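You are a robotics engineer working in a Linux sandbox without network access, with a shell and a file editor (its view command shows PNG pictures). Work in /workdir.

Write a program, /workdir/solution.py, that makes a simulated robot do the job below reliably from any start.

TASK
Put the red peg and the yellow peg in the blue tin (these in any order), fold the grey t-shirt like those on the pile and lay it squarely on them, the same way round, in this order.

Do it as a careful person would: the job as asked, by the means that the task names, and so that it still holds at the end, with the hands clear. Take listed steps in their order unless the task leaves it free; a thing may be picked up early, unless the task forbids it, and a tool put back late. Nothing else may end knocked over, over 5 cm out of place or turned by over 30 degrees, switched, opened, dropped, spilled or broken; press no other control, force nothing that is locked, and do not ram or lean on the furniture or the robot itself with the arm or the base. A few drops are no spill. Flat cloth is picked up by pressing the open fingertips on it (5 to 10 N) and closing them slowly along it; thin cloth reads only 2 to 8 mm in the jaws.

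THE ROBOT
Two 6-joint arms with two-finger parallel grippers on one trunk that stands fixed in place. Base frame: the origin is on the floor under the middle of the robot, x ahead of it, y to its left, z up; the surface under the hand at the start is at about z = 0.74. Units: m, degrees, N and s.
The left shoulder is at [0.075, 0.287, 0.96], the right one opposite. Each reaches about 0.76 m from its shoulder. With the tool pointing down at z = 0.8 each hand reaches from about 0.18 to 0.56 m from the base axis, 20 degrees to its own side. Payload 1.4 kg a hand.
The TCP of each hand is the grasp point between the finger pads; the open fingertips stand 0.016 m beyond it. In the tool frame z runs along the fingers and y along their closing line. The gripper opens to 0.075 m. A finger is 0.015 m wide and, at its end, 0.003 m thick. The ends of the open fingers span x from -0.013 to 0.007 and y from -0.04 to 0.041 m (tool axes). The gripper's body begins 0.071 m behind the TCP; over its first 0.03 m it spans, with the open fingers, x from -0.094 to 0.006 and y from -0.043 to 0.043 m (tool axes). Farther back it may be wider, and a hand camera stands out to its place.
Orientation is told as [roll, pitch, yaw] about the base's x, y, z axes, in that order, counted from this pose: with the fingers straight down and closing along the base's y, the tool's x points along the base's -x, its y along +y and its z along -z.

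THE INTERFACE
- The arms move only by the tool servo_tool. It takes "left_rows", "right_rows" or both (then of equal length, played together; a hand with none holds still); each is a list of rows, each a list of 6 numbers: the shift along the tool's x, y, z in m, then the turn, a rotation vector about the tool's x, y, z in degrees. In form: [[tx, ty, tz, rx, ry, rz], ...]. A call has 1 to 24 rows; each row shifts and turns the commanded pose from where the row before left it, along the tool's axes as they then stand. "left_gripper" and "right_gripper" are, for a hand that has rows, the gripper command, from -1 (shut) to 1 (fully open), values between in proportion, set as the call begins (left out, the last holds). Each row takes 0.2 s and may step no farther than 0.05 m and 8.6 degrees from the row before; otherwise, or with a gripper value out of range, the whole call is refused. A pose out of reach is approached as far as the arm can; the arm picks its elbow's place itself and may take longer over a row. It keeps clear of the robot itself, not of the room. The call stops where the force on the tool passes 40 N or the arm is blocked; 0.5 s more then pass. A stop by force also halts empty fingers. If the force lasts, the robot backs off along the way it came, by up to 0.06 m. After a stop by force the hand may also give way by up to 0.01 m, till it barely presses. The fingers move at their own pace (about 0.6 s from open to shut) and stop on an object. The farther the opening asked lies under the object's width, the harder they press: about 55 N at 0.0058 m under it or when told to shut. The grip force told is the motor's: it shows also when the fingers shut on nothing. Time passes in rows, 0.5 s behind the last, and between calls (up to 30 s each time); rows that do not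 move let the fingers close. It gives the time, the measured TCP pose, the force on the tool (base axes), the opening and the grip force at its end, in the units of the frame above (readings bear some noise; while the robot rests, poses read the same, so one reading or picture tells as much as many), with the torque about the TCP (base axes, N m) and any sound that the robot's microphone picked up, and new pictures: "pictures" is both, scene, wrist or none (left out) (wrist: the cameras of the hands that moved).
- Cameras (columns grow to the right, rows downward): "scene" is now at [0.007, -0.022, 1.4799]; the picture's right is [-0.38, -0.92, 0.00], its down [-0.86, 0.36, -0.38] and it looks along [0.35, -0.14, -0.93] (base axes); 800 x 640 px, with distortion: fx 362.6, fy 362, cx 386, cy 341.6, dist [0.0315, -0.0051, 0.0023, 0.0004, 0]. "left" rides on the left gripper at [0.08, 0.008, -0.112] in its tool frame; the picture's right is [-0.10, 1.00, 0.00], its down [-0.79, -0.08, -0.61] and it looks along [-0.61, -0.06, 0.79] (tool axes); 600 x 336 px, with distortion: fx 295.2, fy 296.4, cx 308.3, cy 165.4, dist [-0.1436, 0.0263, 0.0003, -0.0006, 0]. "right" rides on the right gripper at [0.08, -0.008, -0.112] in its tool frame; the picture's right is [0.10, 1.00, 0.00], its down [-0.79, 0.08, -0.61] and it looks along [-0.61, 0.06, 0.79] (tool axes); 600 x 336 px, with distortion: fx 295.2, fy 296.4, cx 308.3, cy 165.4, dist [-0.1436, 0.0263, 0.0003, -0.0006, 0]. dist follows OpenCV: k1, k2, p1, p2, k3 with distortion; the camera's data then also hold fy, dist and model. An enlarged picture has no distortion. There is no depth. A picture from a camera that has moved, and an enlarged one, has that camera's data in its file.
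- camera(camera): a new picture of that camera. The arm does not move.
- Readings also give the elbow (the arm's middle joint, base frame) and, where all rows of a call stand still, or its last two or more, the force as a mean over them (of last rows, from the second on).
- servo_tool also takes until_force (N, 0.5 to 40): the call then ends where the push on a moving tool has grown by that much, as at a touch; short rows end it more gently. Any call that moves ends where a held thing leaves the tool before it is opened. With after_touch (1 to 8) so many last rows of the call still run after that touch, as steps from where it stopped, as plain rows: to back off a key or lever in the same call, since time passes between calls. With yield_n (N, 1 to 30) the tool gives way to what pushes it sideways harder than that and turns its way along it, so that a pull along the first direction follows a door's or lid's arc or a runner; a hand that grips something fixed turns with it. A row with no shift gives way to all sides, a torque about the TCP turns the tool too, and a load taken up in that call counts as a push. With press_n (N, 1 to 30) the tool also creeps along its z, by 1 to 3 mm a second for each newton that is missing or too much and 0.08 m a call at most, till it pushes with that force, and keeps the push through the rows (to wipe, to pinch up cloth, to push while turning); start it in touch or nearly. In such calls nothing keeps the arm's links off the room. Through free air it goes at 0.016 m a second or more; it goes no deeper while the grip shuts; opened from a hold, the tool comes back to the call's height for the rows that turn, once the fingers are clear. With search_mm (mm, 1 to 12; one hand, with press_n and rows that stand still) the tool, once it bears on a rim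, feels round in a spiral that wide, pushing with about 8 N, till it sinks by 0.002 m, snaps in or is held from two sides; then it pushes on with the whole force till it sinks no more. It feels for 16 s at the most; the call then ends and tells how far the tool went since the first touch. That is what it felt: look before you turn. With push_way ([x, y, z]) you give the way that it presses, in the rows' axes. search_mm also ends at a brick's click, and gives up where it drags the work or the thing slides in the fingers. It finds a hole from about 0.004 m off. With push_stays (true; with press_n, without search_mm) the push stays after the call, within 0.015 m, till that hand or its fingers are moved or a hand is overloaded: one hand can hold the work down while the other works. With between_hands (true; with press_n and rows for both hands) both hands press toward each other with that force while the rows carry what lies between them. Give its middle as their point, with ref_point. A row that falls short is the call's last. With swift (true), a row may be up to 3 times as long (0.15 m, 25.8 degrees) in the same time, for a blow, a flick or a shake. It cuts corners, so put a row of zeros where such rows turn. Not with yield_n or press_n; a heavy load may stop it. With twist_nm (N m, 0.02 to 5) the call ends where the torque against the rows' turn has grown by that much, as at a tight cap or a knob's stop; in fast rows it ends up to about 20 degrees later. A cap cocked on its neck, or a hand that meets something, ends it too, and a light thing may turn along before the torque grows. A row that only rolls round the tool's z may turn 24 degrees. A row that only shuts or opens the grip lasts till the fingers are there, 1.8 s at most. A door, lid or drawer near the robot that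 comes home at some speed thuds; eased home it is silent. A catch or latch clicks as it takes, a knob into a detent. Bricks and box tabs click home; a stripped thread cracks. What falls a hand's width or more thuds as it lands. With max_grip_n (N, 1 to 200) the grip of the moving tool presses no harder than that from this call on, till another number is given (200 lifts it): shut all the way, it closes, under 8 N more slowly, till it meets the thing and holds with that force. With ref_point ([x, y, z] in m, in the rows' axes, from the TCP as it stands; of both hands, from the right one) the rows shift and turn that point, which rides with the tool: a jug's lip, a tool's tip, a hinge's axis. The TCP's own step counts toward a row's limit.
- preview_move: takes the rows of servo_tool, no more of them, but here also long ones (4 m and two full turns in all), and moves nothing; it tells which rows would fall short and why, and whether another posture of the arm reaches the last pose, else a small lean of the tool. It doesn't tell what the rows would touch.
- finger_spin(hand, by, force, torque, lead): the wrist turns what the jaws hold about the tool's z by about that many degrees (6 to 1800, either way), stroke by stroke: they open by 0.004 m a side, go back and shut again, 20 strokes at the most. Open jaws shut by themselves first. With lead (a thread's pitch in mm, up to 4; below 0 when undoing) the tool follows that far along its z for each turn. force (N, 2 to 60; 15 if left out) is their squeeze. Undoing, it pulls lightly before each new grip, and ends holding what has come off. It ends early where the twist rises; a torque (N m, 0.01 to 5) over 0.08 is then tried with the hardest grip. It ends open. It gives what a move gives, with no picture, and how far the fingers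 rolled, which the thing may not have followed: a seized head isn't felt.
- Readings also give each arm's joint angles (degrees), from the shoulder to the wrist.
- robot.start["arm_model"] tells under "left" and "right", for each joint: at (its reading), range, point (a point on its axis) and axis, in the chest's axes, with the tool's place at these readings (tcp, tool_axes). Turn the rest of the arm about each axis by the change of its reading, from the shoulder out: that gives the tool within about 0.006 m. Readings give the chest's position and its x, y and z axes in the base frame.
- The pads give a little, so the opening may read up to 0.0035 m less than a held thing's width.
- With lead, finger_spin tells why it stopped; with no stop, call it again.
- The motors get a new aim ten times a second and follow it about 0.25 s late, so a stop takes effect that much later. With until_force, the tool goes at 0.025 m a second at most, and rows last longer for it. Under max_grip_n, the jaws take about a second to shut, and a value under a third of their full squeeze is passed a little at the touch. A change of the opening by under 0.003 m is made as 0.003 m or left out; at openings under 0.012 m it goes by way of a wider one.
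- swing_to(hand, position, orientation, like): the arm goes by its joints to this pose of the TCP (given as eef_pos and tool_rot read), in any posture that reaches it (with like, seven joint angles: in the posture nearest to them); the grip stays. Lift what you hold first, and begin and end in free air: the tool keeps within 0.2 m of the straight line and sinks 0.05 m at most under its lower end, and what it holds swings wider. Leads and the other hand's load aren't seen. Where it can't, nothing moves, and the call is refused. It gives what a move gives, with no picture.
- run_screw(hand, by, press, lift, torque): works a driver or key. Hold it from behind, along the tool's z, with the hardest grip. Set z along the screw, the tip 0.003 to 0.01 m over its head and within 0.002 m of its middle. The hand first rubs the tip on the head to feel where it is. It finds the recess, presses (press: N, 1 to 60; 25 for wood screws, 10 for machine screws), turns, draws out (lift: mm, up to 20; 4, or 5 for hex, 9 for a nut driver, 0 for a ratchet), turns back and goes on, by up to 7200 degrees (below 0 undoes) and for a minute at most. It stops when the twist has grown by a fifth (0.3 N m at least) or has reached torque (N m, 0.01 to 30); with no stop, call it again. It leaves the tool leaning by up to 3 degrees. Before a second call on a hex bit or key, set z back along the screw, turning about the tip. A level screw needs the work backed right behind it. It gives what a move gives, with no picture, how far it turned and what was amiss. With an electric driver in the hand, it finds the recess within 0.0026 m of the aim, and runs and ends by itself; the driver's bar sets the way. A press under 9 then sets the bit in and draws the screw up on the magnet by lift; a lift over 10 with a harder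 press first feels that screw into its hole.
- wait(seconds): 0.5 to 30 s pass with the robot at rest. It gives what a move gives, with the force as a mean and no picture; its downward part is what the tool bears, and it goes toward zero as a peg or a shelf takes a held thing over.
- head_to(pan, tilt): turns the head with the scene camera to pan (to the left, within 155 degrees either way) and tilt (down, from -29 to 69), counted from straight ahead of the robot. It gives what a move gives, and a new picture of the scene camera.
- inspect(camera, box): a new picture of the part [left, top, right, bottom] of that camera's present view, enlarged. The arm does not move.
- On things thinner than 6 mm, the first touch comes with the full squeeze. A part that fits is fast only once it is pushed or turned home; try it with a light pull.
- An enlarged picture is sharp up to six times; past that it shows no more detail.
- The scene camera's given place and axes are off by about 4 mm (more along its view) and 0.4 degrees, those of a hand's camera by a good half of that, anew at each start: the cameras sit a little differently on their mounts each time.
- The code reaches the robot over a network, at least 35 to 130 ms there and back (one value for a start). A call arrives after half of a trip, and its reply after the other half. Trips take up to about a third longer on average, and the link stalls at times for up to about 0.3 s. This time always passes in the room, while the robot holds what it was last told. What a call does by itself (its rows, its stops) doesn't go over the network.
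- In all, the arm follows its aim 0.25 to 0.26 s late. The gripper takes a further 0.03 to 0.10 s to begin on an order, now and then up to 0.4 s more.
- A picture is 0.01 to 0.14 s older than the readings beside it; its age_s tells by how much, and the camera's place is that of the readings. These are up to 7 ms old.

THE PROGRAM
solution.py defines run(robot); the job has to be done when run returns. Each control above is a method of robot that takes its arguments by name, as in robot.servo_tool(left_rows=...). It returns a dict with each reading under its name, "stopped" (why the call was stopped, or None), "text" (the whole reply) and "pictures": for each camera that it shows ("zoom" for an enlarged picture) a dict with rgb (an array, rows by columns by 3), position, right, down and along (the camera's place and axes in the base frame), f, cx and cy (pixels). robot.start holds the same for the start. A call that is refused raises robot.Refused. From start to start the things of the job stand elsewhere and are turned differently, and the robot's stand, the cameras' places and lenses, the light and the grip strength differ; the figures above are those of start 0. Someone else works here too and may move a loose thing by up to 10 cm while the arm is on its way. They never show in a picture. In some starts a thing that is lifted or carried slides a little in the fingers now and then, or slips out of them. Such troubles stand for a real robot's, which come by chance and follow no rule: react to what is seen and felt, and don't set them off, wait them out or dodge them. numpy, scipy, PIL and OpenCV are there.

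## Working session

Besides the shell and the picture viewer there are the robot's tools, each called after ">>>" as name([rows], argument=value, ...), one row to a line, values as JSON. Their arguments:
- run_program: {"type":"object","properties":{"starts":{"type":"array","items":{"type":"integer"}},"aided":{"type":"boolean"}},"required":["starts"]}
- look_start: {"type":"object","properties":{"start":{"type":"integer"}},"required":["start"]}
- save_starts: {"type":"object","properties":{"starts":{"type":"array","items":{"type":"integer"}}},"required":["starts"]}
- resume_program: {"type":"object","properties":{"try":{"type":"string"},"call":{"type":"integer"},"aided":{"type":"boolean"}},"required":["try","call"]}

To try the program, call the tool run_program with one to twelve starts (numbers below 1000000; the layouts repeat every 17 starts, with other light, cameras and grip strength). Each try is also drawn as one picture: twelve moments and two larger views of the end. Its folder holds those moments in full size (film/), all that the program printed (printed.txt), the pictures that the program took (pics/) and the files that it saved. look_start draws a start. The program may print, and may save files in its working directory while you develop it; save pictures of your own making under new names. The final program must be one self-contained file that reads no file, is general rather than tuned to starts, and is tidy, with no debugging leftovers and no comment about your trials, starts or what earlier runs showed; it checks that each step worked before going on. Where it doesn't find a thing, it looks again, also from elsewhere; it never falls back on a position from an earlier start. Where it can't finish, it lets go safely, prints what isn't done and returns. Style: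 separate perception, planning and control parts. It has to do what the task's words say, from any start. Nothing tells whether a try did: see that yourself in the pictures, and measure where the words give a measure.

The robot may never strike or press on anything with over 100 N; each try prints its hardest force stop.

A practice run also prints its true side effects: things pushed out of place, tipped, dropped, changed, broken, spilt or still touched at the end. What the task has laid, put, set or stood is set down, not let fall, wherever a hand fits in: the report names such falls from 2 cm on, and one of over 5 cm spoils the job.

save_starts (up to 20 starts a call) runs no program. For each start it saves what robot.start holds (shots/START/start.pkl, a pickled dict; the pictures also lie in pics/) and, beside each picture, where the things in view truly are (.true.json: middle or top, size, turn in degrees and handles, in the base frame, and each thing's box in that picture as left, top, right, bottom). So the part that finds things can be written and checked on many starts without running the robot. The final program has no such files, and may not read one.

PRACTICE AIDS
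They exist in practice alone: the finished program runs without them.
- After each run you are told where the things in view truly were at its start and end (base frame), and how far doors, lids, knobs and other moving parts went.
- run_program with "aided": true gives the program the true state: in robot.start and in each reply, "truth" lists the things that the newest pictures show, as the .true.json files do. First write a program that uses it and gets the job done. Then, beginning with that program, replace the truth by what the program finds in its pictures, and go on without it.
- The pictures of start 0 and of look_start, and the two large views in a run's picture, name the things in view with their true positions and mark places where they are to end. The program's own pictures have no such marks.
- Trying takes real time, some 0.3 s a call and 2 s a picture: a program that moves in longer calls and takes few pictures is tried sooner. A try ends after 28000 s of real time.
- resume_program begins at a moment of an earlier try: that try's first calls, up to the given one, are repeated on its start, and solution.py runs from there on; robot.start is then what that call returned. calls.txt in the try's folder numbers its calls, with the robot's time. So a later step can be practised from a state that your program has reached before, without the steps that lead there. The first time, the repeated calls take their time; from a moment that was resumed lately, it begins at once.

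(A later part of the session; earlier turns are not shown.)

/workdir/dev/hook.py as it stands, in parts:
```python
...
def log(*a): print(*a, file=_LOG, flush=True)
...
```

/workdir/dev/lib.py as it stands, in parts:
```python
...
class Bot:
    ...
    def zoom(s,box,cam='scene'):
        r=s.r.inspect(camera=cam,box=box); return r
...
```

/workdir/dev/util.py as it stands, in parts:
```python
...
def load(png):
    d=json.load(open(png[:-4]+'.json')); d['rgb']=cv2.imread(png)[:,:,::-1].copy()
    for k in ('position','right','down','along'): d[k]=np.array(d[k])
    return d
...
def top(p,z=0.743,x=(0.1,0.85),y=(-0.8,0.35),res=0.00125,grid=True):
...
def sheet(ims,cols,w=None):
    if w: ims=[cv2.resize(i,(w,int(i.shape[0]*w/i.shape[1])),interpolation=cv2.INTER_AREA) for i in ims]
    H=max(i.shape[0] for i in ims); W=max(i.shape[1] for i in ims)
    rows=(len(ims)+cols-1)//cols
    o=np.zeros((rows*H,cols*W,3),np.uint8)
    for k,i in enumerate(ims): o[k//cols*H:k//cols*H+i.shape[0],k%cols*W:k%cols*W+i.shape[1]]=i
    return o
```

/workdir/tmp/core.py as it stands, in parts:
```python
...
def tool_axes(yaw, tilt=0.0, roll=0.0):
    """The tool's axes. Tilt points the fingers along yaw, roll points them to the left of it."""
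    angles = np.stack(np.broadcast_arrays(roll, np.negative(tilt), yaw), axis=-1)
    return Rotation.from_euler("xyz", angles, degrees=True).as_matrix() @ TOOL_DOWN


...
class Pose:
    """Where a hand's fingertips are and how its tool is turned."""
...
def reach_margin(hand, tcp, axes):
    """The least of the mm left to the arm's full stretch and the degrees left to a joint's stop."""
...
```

View /workdir/tmp/a.png

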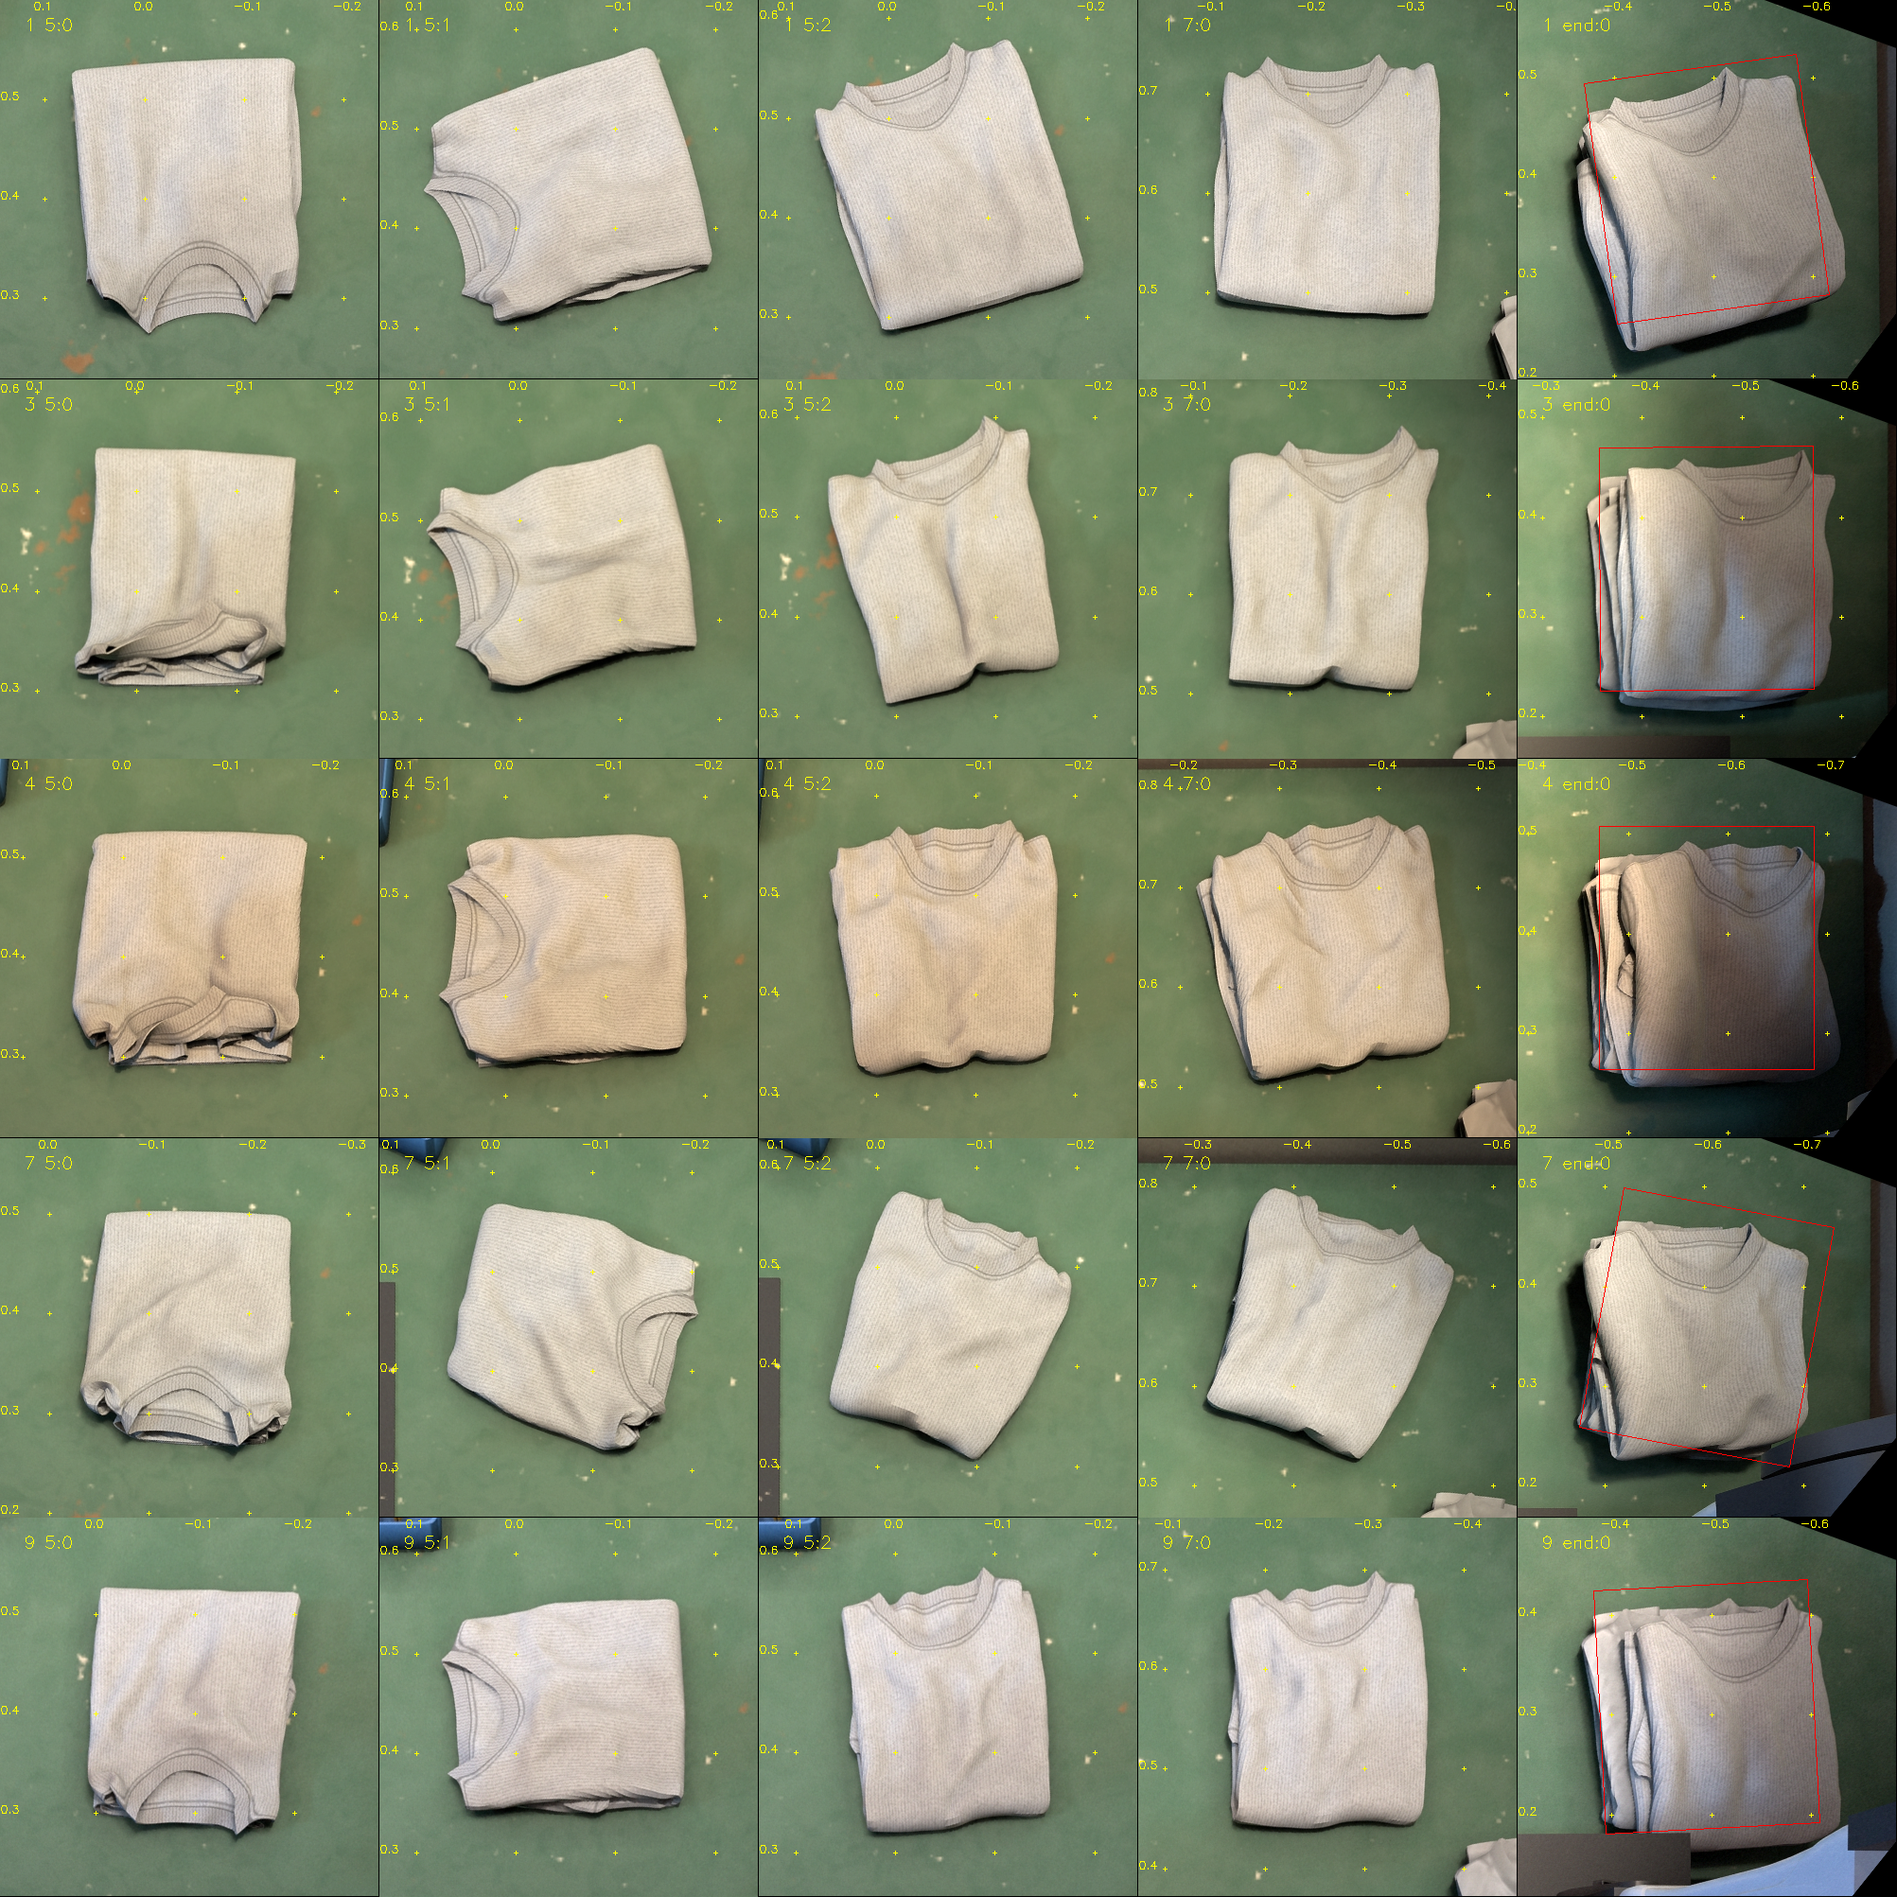

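```bash
cd /workdir && for s in 0 8 5; do echo "=== $s"; awk '/^== 4/,/^== end/' runs/033_start$s/log.txt | cut -c1-210 | grep -v "^      T" | tail -n +2 | tail -42; done; echo === 2;  awk '/^== 2/,/^== end/' runs/033_start2/log.txt | cut -c1-250 | tail -14
```

```text
=== 0
      d l[ 4. -1.  0.]
111  200.9 servo l4 [0.637 0.014 0.743] [-54.  44.  -5.] F[ 2. -1.  6.] w50.4 g0 P 
      d l[  0.  -2. -10.]
112  201.9 servo l2 [0.637 0.014 0.742] [-54.  44.  -5.] F[-2.  1.  6.] w50.5 g0 P 
113  203.8 servo l1 [0.638 0.012 0.742] [-54.  44.  -5.] F[ 1. -0. 10.] w27.8 g1 P 
114  205.5 servo l1 [0.639 0.012 0.743] [-54.  44.  -5.] F[ 3. -2.  8.] w12.2 g0 P 
115  211.1 servo l1 [0.64  0.012 0.743] [-54.  44.  -5.] F[-2. -0.  7.] w3.9 g8 
116  216.8 servo r24 [ 0.592 -0.226  0.871] [43. 25.  4.] F[-5.  0. -1.] w50.0 g0 
117  218.3 servo r4 [ 0.601 -0.161  0.803] [51. 24.  5.] F[-2. -0.  0.] w50.0 g0 
      d r[-5.  2.  7.]
118    0.0 camer pic:right 
   > fit [ 0. -2. -0.] [-0.9  0.4 -0.5] 88 0.61
119  219.7 servo r3 [ 0.608 -0.161  0.764] [52. 25.  5.] F[-5. -0.  0.] w50.0 g0 
      d r[ 3. -0. -0.]
120  221.1 servo r4 [ 0.603 -0.16   0.743] [52. 25.  5.] F[ 2. -0.  9.] w49.8 g0 P 
      d r[ -3.   0. -10.]
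121  222.1 servo r2 [ 0.603 -0.16   0.743] [52. 25.  5.] F[ 2. -0.  8.] w49.8 g0 P 
122  223.1 servo r1 [ 0.606 -0.16   0.742] [52. 25.  5.] F[2. 0. 8.] w29.7 g0 P 
123  224.1 servo r1 [ 0.609 -0.161  0.741] [52. 26.  4.] F[ 3. -1.  7.] w11.6 g0 P 
124  224.9 servo r1 [ 0.612 -0.162  0.74 ] [53. 26.  4.] F[ 4. -0.  6.] w0.0 g42 
125  226.2 servo r3 [ 0.597 -0.154  0.758] [51. 25.  6.] F[-1.  0. -1.] w50.5 g0 
      d r[-4.  5. -5.]
126  227.2 servo r2 [ 0.602 -0.157  0.764] [51. 25.  5.] F[-4. -0. -0.] w50.5 g0 
      d r[1. 1. 3.]
127  228.6 servo r4 [ 0.599 -0.16   0.743] [51. 24.  5.] F[-1. -1.  2.] w50.5 g0 P 
      d r[-2. -2. -8.]
128  229.6 servo r2 [ 0.599 -0.16   0.742] [51. 24.  5.] F[-0. -0.  7.] w50.3 g0 P 
129  230.6 servo r1 [ 0.603 -0.161  0.741] [52. 25.  4.] F[ 3.  0. 10.] w30.2 g0 P 
130  231.6 servo r1 [ 0.606 -0.162  0.74 ] [52. 25.  4.] F[ 4. -1.  8.] w12.1 g0 P 
131  232.6 servo r1 [ 0.608 -0.163  0.74 ] [52. 25.  3.] F[ 5. -1.  7.] w0.0 g41 
132  233.8 servo r3 [ 0.588 -0.152  0.755] [51. 25.  7.] F[2. 1. 0.] w50.2 g0 
      d r[-7.  3. -8.]
133  234.8 servo r2 [ 0.593 -0.155  0.76 ] [51. 25.  6.] F[ 1.  0. -1.] w50.2 g0 
      d r[-2.  0. -1.]
134  236.2 servo r4 [ 0.595 -0.156  0.745] [52. 25.  5.] F[-1. -0.  1.] w50.2 g0 P 
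      d r[-0. -1. -6.]
135  237.2 servo r2 [ 0.595 -0.156  0.743] [52. 25.  5.] F[-2.  0.  6.] w50.0 g0 P 
136  238.2 servo r1 [ 0.598 -0.156  0.741] [52. 25.  4.] F[-5. -1.  4.] w30.0 g0 P 
137  239.2 servo r1 [ 0.6   -0.157  0.74 ] [52. 25.  4.] F[1. 1. 6.] w12.0 g0 P 
138  240.2 servo r1 [ 0.602 -0.157  0.74 ] [52. 26.  3.] F[ 3. -0.  7.] w0.0 g43 
SETBACK the right hand got no hold of the shirt
== end; after call 138; tin=Box([0.6259 0.1629],-11.1,[0.104 0.094]) shirt=Frame([ 0.22   -0.0687],1.5) bundle=Box([ 0.3996 -0.0583],-3.4,[0.4727 0.1965]) pile=None
=== 8
      d l[-8.  2. -1.]
107    0.0 camer pic:left 
   > fit [-6.  3. -9.] [ 4.6 -0.3 -0.7] 82 0.88
108  178.4 servo l3 [0.61  0.072 0.771] [-66.  36.  -4.] F[ 2. -1.  0.] w50.0 g0 
      d l[ 4. -2. -3.]
109  179.4 servo l2 [0.611 0.074 0.776] [-66.  36.  -4.] F[-5.  1.  0.] w50.0 g0 
      d l[ 4. -1.  4.]
110  180.7 servo l4 [0.599 0.075 0.749] [-65.  34.  -6.] F[-5.  2.  1.] w50.0 g0 P 
      d l[ -7.   0. -12.]
111  181.8 servo l2 [0.6   0.074 0.748] [-65.  35.  -7.] F[-7.  3.  7.] w49.8 g0 P 
112  182.7 servo l1 [0.603 0.073 0.747] [-65.  36.  -6.] F[-3.  1.  8.] w29.6 g0 P 
113  183.9 servo l1 [0.603 0.07  0.747] [-65.  36.  -7.] F[-6.  2.  6.] w10.6 g2 P 
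114  184.8 servo l1 [0.602 0.068 0.748] [-65.  37.  -7.] F[-6.  2.  8.] w3.2 g59 
115  190.3 servo r24 [ 0.604 -0.232  0.88 ] [50. 37.  3.] F[-3.  1.  0.] w50.3 g0 
116  192.1 servo r6 [ 0.604 -0.091  0.803] [69. 40.  6.] F[-0. -1.  0.] w50.3 g0 
      d r[-6.  5.  7.]
117    0.0 camer pic:right 
   > fit [-17.   5.  -3.] [-1.9 -2.4  1.7] 104 0.97
118  193.2 servo r3 [ 0.631 -0.095  0.779] [71. 42.  2.] F[-2. -0.  1.] w50.3 g0 
      ! right hand out of reach, approached as far as the arm can: row 2 (row 2: the arm is stretched; short by 0.012 m and 0.0 degrees)
      d r[ 3.  4. 11.]
119  193.9 servo r2 [ 0.624 -0.098  0.766] [70. 41.  5.] F[-0.  0.  0.] w50.3 g0 
      ! right hand out of reach, approached as far as the arm can: row 1 (row 1: the arm is stretched; short by 0.006 m and 1.0 degrees)
      d r[-4.  2.  0.]
120  194.7 servo r2 [ 0.618 -0.101  0.761] [68. 40.  7.] F[ 0.  1. -1.] w50.3 g0 
      ! right hand out of reach, approached as far as the arm can: row 1 (row 1: the arm is stretched; short by 0.004 m and 0.0 degrees)
      d r[-10.  -1.  -5.]
121  195.4 servo r4 [ 0.624 -0.1    0.76 ] [69. 41.  5.] F[ 1.  0. -2.] w50.3 g0 P 
      ! right hand out of reach, approached as far as the arm can: row 1 (row 1: the arm is stretched; short by 0.006 m and 1.0 degrees)
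      d r[-4. -0.  4.]
122  196.3 servo r2 [ 0.624 -0.1    0.753] [69. 41.  5.] F[ 0.  1. -1.] w50.3 g0 P 
123  197.3 servo r2 [ 0.626 -0.099  0.752] [70. 41.  5.] F[-1. -0.  2.] w50.3 g0 P 
124  202.8 servo r1 [ 0.629 -0.093  0.745] [70. 44.  5.] F[-2. -2.  8.] w30.4 g0 P 
125  203.8 servo r1 [ 0.64  -0.086  0.766] [73. 48.  2.] F[-2. -5. 21.] w11.6 g3 P 
126  209.3 servo r1 [ 0.627 -0.09   0.746] [70. 45.  5.] F[-4. -1.  6.] w2.7 g10 
127  211.5 servo l11 [0.609 0.067 0.878] [-71.  34.   7.] F[-2.  1. -1.] w3.0 g59 r11 [ 0.621 -0.095  0.868] [70. 32. -7.] F[-2. -0.  0.] w2.3 g8 
      ! right hand out of reach, approached as far as the arm can: row 7 (row 7: the arm can't take that pose from this posture; short by 0.013 m and 1.0 degrees)
128  212.8 servo l4 [0.62  0.069 0.946] [-66.  37.  12.] F[-4.  2. -0.] w3.0 g59 r4 [ 0.619 -0.098  0.913] [67. 33. -9.] F[-1.  0. -1.] w2.3 g8 
      ! right hand out of reach, approached as far as the arm can: row 3 (row 3: the arm can't take that pose from this posture; short by 0.025 m and 3.0 degrees)
      d l[ -2.  -1. -20.] r[-14.  -2. -56.]
SETBACK the right hand did not get where it was sent
== end; after call 128; tin=Box([0.7938 0.1589],32.5,[0.104 0.094]) shirt=Frame([ 0.2636 -0.0602],4.2) bundle=Box([ 0.3939 -0.0238],4.7,[0.4642 0.2254]) pile=None
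=== 5
 98  178.1 servo r5 [ 0.245 -0.039  0.744] [ -0. -10.   1.] F[3. 1. 6.] w74.5 g0 P 
      d r[4. 3. 3.]
 99  179.4 servo r4 [ 0.245 -0.037  0.808] [-1. -9.  1.] F[-1.  0. -1.] w74.7 g0 
      d r[-0.  2. -4.]
100  184.8 servo r24 [ 0.125 -0.566  0.962] [-82.   9.  -0.] F[-0.  0.  0.] w74.7 g0 
101  185.9 servo r3 [ 0.066 -0.57   0.973] [-89.  11.  -1.] F[ 1. -1.  0.] w74.7 g0 
      d r[-4. -0.  8.]
102    0.0 inspe pic:zoom 
   > find_bundle: (Box([ 0.4026 -0.0423],-0.7,[0.4771 0.1992]), Outline(area 0.0906))
103  191.0 servo l21 [0.628 0.056 0.795] [-39.  33.  -5.] F[-5.  1.  0.] w50.3 g0 
      d l[-3.  9. -2.]
104    0.0 camer pic:left 
   > fit [ -4.   2. -13.] [ 7.9  2.9 -1. ] 144 0.52
105  192.1 servo l2 [0.638 0.044 0.78 ] [-41.  36.  -5.] F[-4.  2.  0.] w50.3 g0 
      d l[ 4. -1.  2.]
106  193.0 servo l2 [0.631 0.044 0.769] [-41.  35.  -5.] F[ 5. -2. -1.] w50.3 g0 
      d l[-2. -1. -7.]
107  194.4 servo l4 [0.633 0.045 0.754] [-41.  35.  -5.] F[ 6. -2.  0.] w50.3 g0 P 
      d l[ -0.  -0. -11.]
108  195.3 servo l2 [0.636 0.044 0.754] [-41.  36.  -5.] F[-5.  2.  0.] w50.3 g0 P 
109  196.3 servo l1 [0.635 0.042 0.752] [-41.  36.  -5.] F[-1.  0.  4.] w30.2 g1 P 
110  201.8 servo l1 [0.641 0.037 0.75 ] [-41.  38.  -6.] F[-0. -0.  9.] w12.5 g1 P 
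111  203.0 servo l1 [0.642 0.035 0.751] [-41.  38.  -6.] F[-5.  2.  7.] w1.8 g58 
112  208.5 servo r24 [ 0.602 -0.235  0.878] [32. 26.  4.] F[-6. -0. -1.] w49.8 g0 
113  210.1 servo r5 [ 0.611 -0.138  0.805] [44. 26.  5.] F[-0. -1.  1.] w49.8 g0 
      d r[-6.  4.  8.]
114    0.0 camer pic:right 
   > fit [-6. -3. -8.] [-2.1  0.7  0.4] 97 0.73
115  211.3 servo r3 [ 0.634 -0.136  0.774] [45. 29.  4.] F[-3. -1.  1.] w49.8 g0 
      d r[11.  2.  1.]
116  212.3 servo r2 [ 0.62  -0.138  0.769] [44. 27.  5.] F[-3. -1.  0.] w49.8 g0 
      d r[-3.  1. -1.]
117  213.6 servo r4 [ 0.618 -0.139  0.747] [44. 26.  6.] F[ 3. -0.  6.] w49.5 g0 P 
      d r[ -5.  -0. -14.]
118  214.6 servo r2 [ 0.618 -0.139  0.746] [44. 26.  6.] F[-1. -1.  5.] w49.5 g0 P 
119  215.5 servo r1 [ 0.619 -0.139  0.745] [44. 26.  6.] F[ 3. -1.  7.] w29.7 g1 P 
120  216.5 servo r1 [ 0.623 -0.136  0.746] [44. 27.  6.] F[4. 0. 8.] w11.8 g1 P 
121  222.0 servo r1 [ 0.621 -0.134  0.746] [44. 27.  6.] F[ 2. -0.  7.] w3.5 g22 
122  225.4 servo l11 [0.626 0.034 0.926] [-65.  38.  12.] F[-1. -0. -0.] w1.5 g58 r11 [ 0.635 -0.124  0.953] [ 68.  35. -16.] F[2. 0. 1.] w3.5 g20 stopped in row 11 (left hand): the force on the tool passed its
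      d l[-11.   3. -45.] r[ -4.   2. -11.]
SETBACK a move was stopped (stopped in row 11 (left hand): the force on the tool passed its limit at 40 N (the readings are from after the stop); the commanded pose is now the measured one)
== end; after call 122; tin=Box([0.5849 0.1855],-5.8,[0.104 0.094]) shirt=Frame([ 0.2162 -0.0545],2.5) bundle=Box([ 0.4026 -0.0423],-0.7,[0.4771 0.1992]) pile=None
=== 2
 64  103.2 servo l24 [ 0.593 -0.028  0.822] [-25.  37.   2.] F[-1.  0.  2.] w3.8 g15 r24 [0.257 0.016 0.762] [ 4. -3. 40.] F[-0.  0.  2.] w3.5 g19 
 65  104.8 servo l5 [ 0.597 -0.065  0.759] [-30.  40.   2.] F[-4.  4.  2.] w3.8 g15 r5 [0.253 0.007 0.75 ] [ 6. -5. 49.] F[ 1. -3. 11.] w3.8 g20 
      d l[  2.  10. -11.] r[ 2. 10.  3.]
 66  105.5 servo l1 [ 0.595 -0.073  0.763] [-30.  41.   1.] F[ 5. -3. -1.] w3.8 g15 r1 [0.253 0.007 0.75 ] [ 6. -5. 49.] F[ 2. -0.  8.] w3.8 g20 
      ! right hand out of reach, approached as far as the arm can: row 1 (row 1: the arm would meet the robot's body; short by 0.004 m and 2.0 degrees)
      d l[-0.  2. -7.] r[2. 9. 4.]
 67  106.5 servo l1 [ 0.593 -0.076  0.764] [-30.  42.  -0.] F[ 5. -3. -1.] w27.6 g0 r1 [0.253 0.012 0.758] [ 7. -4. 51.] F[ 1.  2. 13.] w26.9 g0 
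 68  107.3 servo l4 [ 0.599 -0.102  0.784] [-31.  45.  -1.] F[-4.  3.  0.] w27.6 g0 r4 [0.253 0.006 0.759] [ 7. -4. 50.] F[2. 2. 8.] w26.9 g0 
      ! right hand out of reach, approached as far as the arm can: row 1 (row 1: the arm would meet the robot's body; short by 0.014 m and 0.0 degrees)
 69  108.0 servo l3 [ 0.594 -0.098  0.792] [-31.  43.  -0.] F[ 5. -3. -1.] w27.6 g0 r3 [0.253 0.005 0.759] [ 6. -4. 50.] F[0. 2. 7.] w26.9 g0 
      ! right hand out of reach, approached as far as the arm can: row 1 (row 1: the arm would meet the robot's body; short by 0.021 m and 0.0 degrees)
      d l[  1.  -3. -41.] r[  1.  14. -67.]
SETBACK the left hand did not get where it was sent
== end; after call 69; tin=Box([0.7569 0.1254],-12.4,[0.104 0.094]) shirt=Frame([ 0.23  -0.045],0.0) bundle=None pile=None
```

```bash
cd /workdir && ls runs/033_start0/pics | tail -8; ls runs/033_start5/film; tail -5 runs/033_start5/calls.txt | cut -c1-300; python - <<'E'
import sys; sys.path.insert(0,'dev')
from util import *
ims=[]
for s in (0,5):
    r=f'runs/033_start{s}/pics/'
    z=sorted(glob.glob(r+'*zoom.png'))
    for f in z[-2:]:
        i=top(load(f),0.745,(0.35,0.72),(-0.25,0.15),res=0.0008); ims.append(np.uint8(np.clip(i*(235./np.percentile(i,99.3)),0,255)))
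    for h in ('left','right'): ims.append(cv2.resize(cv2.imread(sorted(glob.glob(r+f'*{h}.png'))[-1]),(500,280)))
cv2.imwrite('tmp/a.png',sheet(ims,4))
sys.path.insert(0,'tmp')
from core import *
for tip,a,h in (((0.64,0.033,0.975),(-65,38,12),'left'),((0.626,0.034,0.94),(-65,38,12),'left'),((0.635,-0.124,0.96),(68,35,-16),'right'),((0.65,-0.096,0.97),(67,33,-9),'right')):
    p=Pose(np.array(tip),tool_axes(*a)); print(reach_margin(h,p.tcp,p.axes))
E
```

```text
131_zoom.json
131_zoom.png
133_left.json
133_left.png
144_right.json
144_right.png
172_zoom.json
172_zoom.png
00_0s.png
01_16s.png
02_38s.png
03_49s.png
04_67s.png
05_84s.png
06_104s.png
07_127s.png
08_153s.png
09_176s.png
10_209s.png
11_239s.png
125 230.5 s servo_tool
126 231.9 s servo_tool
127 237.4 s servo_tool
128 238.7 s servo_tool
129 238.8 s inspect
-32.54856022184127
-5.473101536684455
2.021593847390535
-48.95449255446771
```

View /workdir/tmp/a.png

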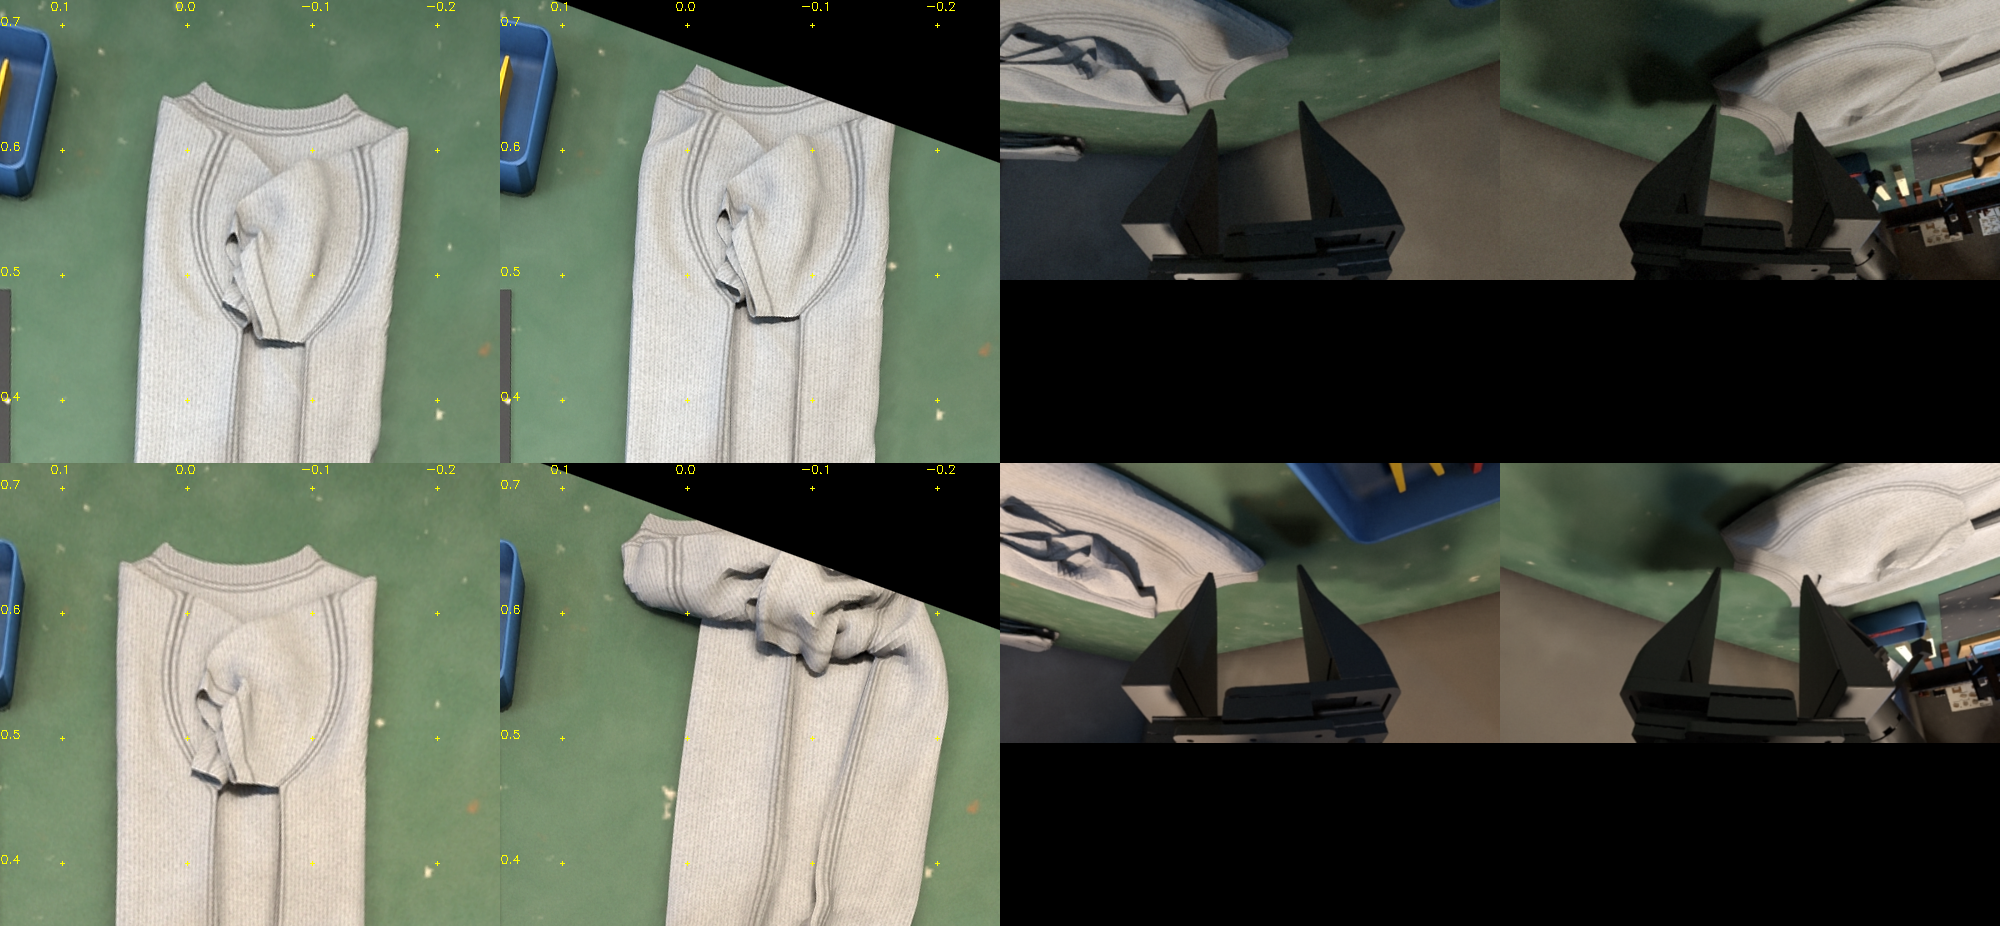

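```bash
cd /workdir && for s in 4 7; do echo "=== $s"; awk '/^== 3/,/^== 4/' runs/033_start$s/log.txt | cut -c1-230 | grep -v "^      T" | tail -n +5; done; python - <<'E'
import json,glob
f=sorted(glob.glob('/workdir/start0/pics/*true*')+glob.glob('/workdir/shots/0/pics/*scene*true*'))[0]
d=json.load(open(f)); 
for t in (d if isinstance(d,list) else d.get('things',d)):
    if 'shirt' in t['name']: print(t)
E
```

```text
=== 4
 71    0.0 inspe pic:zoom 
   > find_half_folded_shirt: (Frame([ 0.227  -0.0176],0.4), Outline(area 0.1403), [0.0906 0.1023])
 72  127.5 servo l24 [ 0.245 -0.187  0.79 ] [-66.  26.  -1.] F[0. 0. 0.] w40.3 g0 
      d l[-13.   4.   4.]
 73    0.0 camer pic:left 
   > fit [-10.   4.  -0.] [ 1.7 -0.2  1.1] 226 1.0
 74  128.8 servo l3 [ 0.268 -0.198  0.755] [-64.  29.  -1.] F[-1.  3.  1.] w40.3 g0 
      d l[ 0. -4. -1.]
 75  130.3 servo l4 [ 0.273 -0.201  0.745] [-65.  30.   1.] F[-2.  2.  9.] w40.3 g0 P 
      d l[ 5. -7. -0.]
 76  131.3 servo l2 [ 0.274 -0.201  0.745] [-65.  30.   1.] F[-2.  1.  8.] w40.3 g0 P 
 77  136.9 servo l1 [ 0.277 -0.202  0.745] [-66.  30.   2.] F[-1.  3.  8.] w12.2 g0 P 
 78  138.1 servo l1 [ 0.278 -0.204  0.745] [-66.  31.   2.] F[-2.  5.  8.] w0.0 g39 
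 79  139.2 servo l2 [ 0.27  -0.187  0.748] [-65.  26.   0.] F[ 2. -4. -1.] w40.0 g0 
      d l[-2.  5. -9.]
 80  140.2 servo l2 [ 0.269 -0.186  0.752] [-65.  27.  -0.] F[ 1. -3. -1.] w40.0 g0 
      d l[-3.  5. -3.]
 81  141.2 servo l2 [ 0.272 -0.19   0.755] [-65.  28.  -0.] F[-1.  1. -1.] w40.0 g0 
      d l[-1.  1. -0.]
 82  142.6 servo l4 [ 0.275 -0.199  0.745] [-65.  30.  -0.] F[-0.  2.  8.] w40.0 g0 P 
      d l[ 3. -7. -1.]
 83  143.7 servo l2 [ 0.275 -0.2    0.745] [-65.  30.  -0.] F[-1.  2.  8.] w40.0 g0 P 
 84  145.1 servo l1 [ 0.279 -0.202  0.745] [-65.  31.   0.] F[-2.  2.  8.] w10.7 g1 P 
 85  150.7 servo l1 [ 0.278 -0.203  0.746] [-65.  31.   0.] F[-0.  2.  8.] w2.9 g7 
 86  156.3 servo r24 [ 0.589 -0.273  0.787] [17. 20.  1.] F[0. 0. 1.] w40.3 g0 
      d r[-10.   4.   0.]
 87    0.0 camer pic:right 
   > fit [1. 5. 2.] [ 0.1 -0.2 -0.4] 131 0.76
 88  157.7 servo r3 [ 0.603 -0.282  0.754] [18. 23. -0.] F[ 1. -0.  0.] w40.3 g0 
      d r[ 5.  0. -1.]
 89  158.7 servo r2 [ 0.6   -0.281  0.751] [18. 22. -0.] F[ 1.  0. -0.] w40.3 g0 
      d r[ 2.  0. -2.]
 90  160.2 servo r4 [ 0.598 -0.281  0.738] [18. 22.  0.] F[-1. -2.  9.] w40.3 g0 P 
      d r[-0.  1. -5.]
 91  161.2 servo r2 [ 0.598 -0.28   0.738] [18. 22.  0.] F[-1. -1. 10.] w40.3 g0 P 
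 92  166.8 servo r1 [ 0.599 -0.277  0.738] [18. 23.  1.] F[-2.  1.  9.] w12.5 g1 P 
 93  168.0 servo r1 [ 0.6   -0.277  0.738] [18. 23.  1.] F[0. 0. 8.] w2.0 g51 
 94  173.8 servo l24 [ 0.27  -0.085  0.764] [ 16.  -9. -24.] F[ 1. -1. -1.] w2.6 g5 r24 [ 0.582 -0.06   0.787] [27. 35. -1.] F[-3. -1.  1.] w2.0 g51 
 95  175.2 servo l3 [ 0.268 -0.082  0.75 ] [ 35. -16. -28.] F[ 1. -1.  0.] w2.9 g6 r3 [ 0.585 -0.047  0.752] [29. 38. -1.] F[ 0. -0.  2.] w2.0 g51 
      d r[-2. -6. -9.] l[-9.  6. -5.]
 96  176.1 servo l1 [ 0.276 -0.086  0.753] [ 35. -15. -29.] F[-0.  1.  1.] w2.6 g6 r1 [ 0.585 -0.042  0.754] [30. 39.  0.] F[ 3.  0. -0.] w2.0 g51 
      d r[-2. -2. -7.] l[-2.  3. -2.]
 97  177.2 servo l1 [ 0.28  -0.089  0.756] [ 35. -15. -30.] F[-1. -0. -0.] w27.8 g0 r1 [ 0.586 -0.04   0.756] [30. 40.  0.] F[-0. -0. -2.] w28.1 g0 
 98  178.7 servo l4 [ 0.284 -0.071  0.823] [ 36. -14. -31.] F[-0.  1. -1.] w27.8 g0 r4 [ 0.589 -0.016  0.827] [32. 42.  0.] F[ 0.  0. -2.] w28.1 g0 
      d l[ 4. -2. -1.] r[4. 4. 3.]
== 4 fold its shoulders over; after call 98; tin=Box([0.6143 0.1645],-3.7,[0.104 0.094]) shirt=Frame([ 0.2173 -0.0527],0.4) bundle=Box([ 0.4558 -0.0508],0.4,[0.477 0.215]) pile=None
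=== 7
 72    0.0 inspe pic:zoom 
   > find_half_folded_shirt: (Frame([ 0.2211 -0.1128],0.1), Outline(area 0.1379), [0.0703 0.1156])
 73  120.3 servo l24 [ 0.323 -0.209  0.869] [-75.  42.  -1.] F[-2.  4.  0.] w40.0 g0 
 74  122.0 servo l5 [ 0.244 -0.281  0.791] [-85.  45.  -0.] F[-0.  0.  1.] w40.0 g0 
      d l[-7.  4.  2.]
 75    0.0 camer pic:left 
   > fit [ -5.   5. -10.] [1.3 2.1 1.3] 115 1.0
 76  123.4 servo l3 [ 0.256 -0.293  0.766] [-85.  46.  -0.] F[-1.  3.  1.] w40.0 g0 
      d l[ 0. -2. -0.]
 77  124.8 servo l4 [ 0.258 -0.296  0.748] [-85.  48.   0.] F[-1.  4.  5.] w40.0 g0 P 
      d l[ 2. -6. -7.]
 78  125.8 servo l2 [ 0.259 -0.299  0.748] [-85.  48.   1.] F[-2.  2.  4.] w40.0 g0 P 
 79  127.7 servo l1 [ 0.261 -0.304  0.746] [-86.  50.   1.] F[-1.  3.  7.] w11.5 g1 P 
 80  133.2 servo l1 [ 0.262 -0.306  0.747] [-86.  50.   1.] F[0. 2. 7.] w4.0 g16 
 81  138.7 servo r23 [ 0.581 -0.364  0.785] [17. 20.  1.] F[ 0. -0.  1.] w39.8 g0 
      d r[-10.  10.  -2.]
 82    0.0 camer pic:right 
   > fit [-2. 12. -1.] [-3.5  0.1 -1.3] 127 0.77
 83  140.0 servo r3 [ 0.599 -0.387  0.758] [18. 23. -0.] F[-4.  1.  1.] w39.8 g0 
      d r[ 6. -1.  1.]
 84  141.0 servo r2 [ 0.594 -0.387  0.752] [18. 22.  0.] F[-2.  1. -0.] w39.8 g0 
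      d r[ 1. -0. -3.]
 85  142.4 servo r4 [ 0.594 -0.386  0.743] [18. 22.  0.] F[-0. -0. 11.] w39.8 g0 P 
      d r[ 1.  1. -2.]
 86  143.4 servo r2 [ 0.595 -0.386  0.744] [18. 22.  0.] F[-4.  0.  8.] w39.8 g0 P 
 87  144.5 servo r1 [ 0.594 -0.381  0.744] [18. 23.  2.] F[-3.  1. 10.] w12.0 g1 P 
 88  150.1 servo r1 [ 0.594 -0.38   0.744] [18. 23.  2.] F[-1.  1.  8.] w3.7 g10 
 89  155.8 servo l24 [ 0.267 -0.179  0.772] [-16.   3. -38.] F[ 2. -3. -1.] w3.7 g13 r24 [ 0.58  -0.168  0.805] [26. 35. -2.] F[ 0. -2.  0.] w3.7 g9 
 90  157.2 servo l4 [ 0.266 -0.165  0.752] [-10.  -6. -41.] F[0. 0. 2.] w3.7 g13 r4 [ 0.583 -0.143  0.757] [30. 38. -2.] F[-0. -0.  3.] w3.7 g9 
      d r[ -1.  -9. -10.] l[-2. 13. -6.]
 91  158.2 servo l1 [ 0.267 -0.176  0.755] [-10.  -6. -44.] F[-2.  2.  2.] w3.6 g13 r1 [ 0.584 -0.135  0.761] [31. 40. -0.] F[ 1.  0. -1.] w3.7 g9 
      d r[ 0. -1. -6.] l[-0.  3. -3.]
 92  159.2 servo l1 [ 0.268 -0.179  0.758] [-10.  -6. -45.] F[-3.  3.  3.] w27.6 g0 r1 [ 0.583 -0.132  0.762] [31. 40.  0.] F[-1. -1. -1.] w27.8 g0 
 93  160.7 servo l4 [ 0.268 -0.159  0.82 ] [ -9.  -6. -46.] F[-0.  0. -1.] w27.6 g0 r4 [ 0.588 -0.11   0.832] [32. 42. -1.] F[-0.  1. -1.] w27.8 g0 
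      d l[ 1. -0. -5.] r[5. 2. 2.]
== 4 fold its shoulders over; after call 93; tin=Box([0.6792 0.0824],-21.2,[0.104 0.094]) shirt=Frame([ 0.2112 -0.1478],0.1) bundle=Box([ 0.4497 -0.1475],0.1,[0.477 0.215]) pile=None
{'name': 'grey t-shirt', 'centre': [0.444, -0.18, 0.742], 'corners': [[0.571, 0.095, 0.743], [0.184, 0.002, 0.743], [0.184, -0.362, 0.742], [0.571, -0.455, 0.743]], 'top_z': 0.747, 'own_corners': [[0.184, -0.362, 0.742], [0.184, 0.002, 0.743], [0.571, 0.095, 0.743], [0.571, -0.455, 0.743]], 'lies_open': 1.0, 'neck': [0.668, -0.18, 0.742], 'box': [256, 198, 501, 405]}
{'name': 'folded grey t-shirt', 'centre': [0.317, -0.538, 0.771], 'size': [0.215, 0.244, 0.021], 'yaw': -91.0, 'tilt': 0, 'foot_top_z': [0.761, 0.781], 'box': [487, 218, 560, 316]}
```

```bash
cd /workdir && python - <<'E'
import re,glob
# every cloth pinch: opening, grip force, time taken, and what it read at the next carry
for f in sorted(glob.glob('runs/03[1-3]_start*/log.txt')):
    out=[];step=None;last={};t0=0
    for l in open(f):
        if l.startswith('=='): step=l.split()[1]
        m=re.match(r'\s*\d+\s+([\d.]+) servo',l)
        if not m or step in('0','1'): continue
        t=float(m[1])
        for h,n,w,g in re.findall(r' ([lr])(\d+) \[.*?w([\d.]+) g(\d+)',l):
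            w=float(w);g=int(g)
            if w<8 and last.get(h,(75,))[0]>=8: out.append(f"{step}{h}:{w}/{g}")
            elif w<0.8 and 0.8<last.get(h,(75,))[0]<8: out.append(f"[{step}{h} SLIP]")
            last[h]=(w,g)
    print(f.split('/')[1][:10].replace('_start','/'),*out)
E
```

```text
031/0 2r:3.9/17 2l:3.0/54 3l:3.7/10 3r:2.3/55 4l:2.7/9 4r:5.0/8 6l:4.4/55
031/1
031/3 2r:4.4/12 2l:3.6/10 3l:0.0/40 3l:2.6/11 3r:2.3/52 4l:1.8/4 4r:1.8/52
031/7 2r:3.7/8 2l:3.3/6 3l:4.3/13 3r:3.7/7 4l:3.9/54 4r:0.0/38 4r:0.0/39 4r:2.4/8 6l:6.5/22 6r:5.6/53 8r:6.1/23
031/8 2r:2.1/59 2l:3.2/8 3l:2.7/11
031/9 2r:0.0/45 2r:3.8/18 2l:3.1/7 3l:3.8/17 3r:2.4/59 4l:0.5/56 4l:1.2/59 4r:0.0/42 4r:0.0/46 4r:2.4/7 6l:4.1/59 6r:1.4/59 8r:0.0/45 8r:3.4/9
032/0 2r:4.2/13 2l:3.4/21 3l:4.1/8 3r:3.6/12 5l:1.4/4 5r:2.5/55 [5l SLIP]
032/1 2r:3.4/7 2l:3.8/7 3l:2.7/7 3r:3.4/7
032/3 2r:4.4/12 2l:1.8/2 [2l SLIP]
032/7 2r:3.6/9 2l:2.1/54 3l:3.0/54 3r:3.2/10 5l:0.0/42 5l:0.0/41
032/8 2r:2.5/59 2l:3.2/9 3l:3.4/7 3r:3.0/11 5l:0.0/46 5l:4.0/8
032/9 2r:1.7/1 2l:3.4/9 [2r SLIP]
033/0 2r:3.5/14 2l:3.2/15 3l:2.7/10 3r:3.3/11 4l:3.9/8 4r:0.0/42 4r:0.0/41 4r:0.0/43
033/1 2r:3.4/6 2l:3.8/5 3l:2.7/5 3r:2.7/50 4l:3.8/11 4r:4.2/13 7r:6.5/27
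033/2 2r:3.8/20 2l:3.8/15
033/3 2r:3.9/8 2l:3.6/9 3l:3.9/20 3r:3.1/14 4l:2.6/52 4r:3.1/52 7r:6.2/27
033/4 2r:4.6/8 2l:3.5/10 3l:0.0/39 3l:2.9/7 3r:2.0/51 4l:4.6/9 4r:0.9/51 7r:4.9/50
033/5 2r:3.5/11 2l:3.5/10 3l:3.5/7 3r:3.5/25 4l:1.8/58 4r:3.5/22
033/7 2r:2.7/54 2l:3.2/5 3l:4.0/16 3r:3.7/10 4l:3.7/18 4r:3.7/17 7r:5.0/54
033/8 2r:2.9/59 2l:1.7/59 3l:1.3/2 3r:1.9/59 4l:3.2/59 4r:2.7/10
033/9 2r:4.3/12 2l:3.4/14 3l:4.3/10 3r:3.6/16 4l:3.1/59 4r:3.8/59 7r:6.0/29
```

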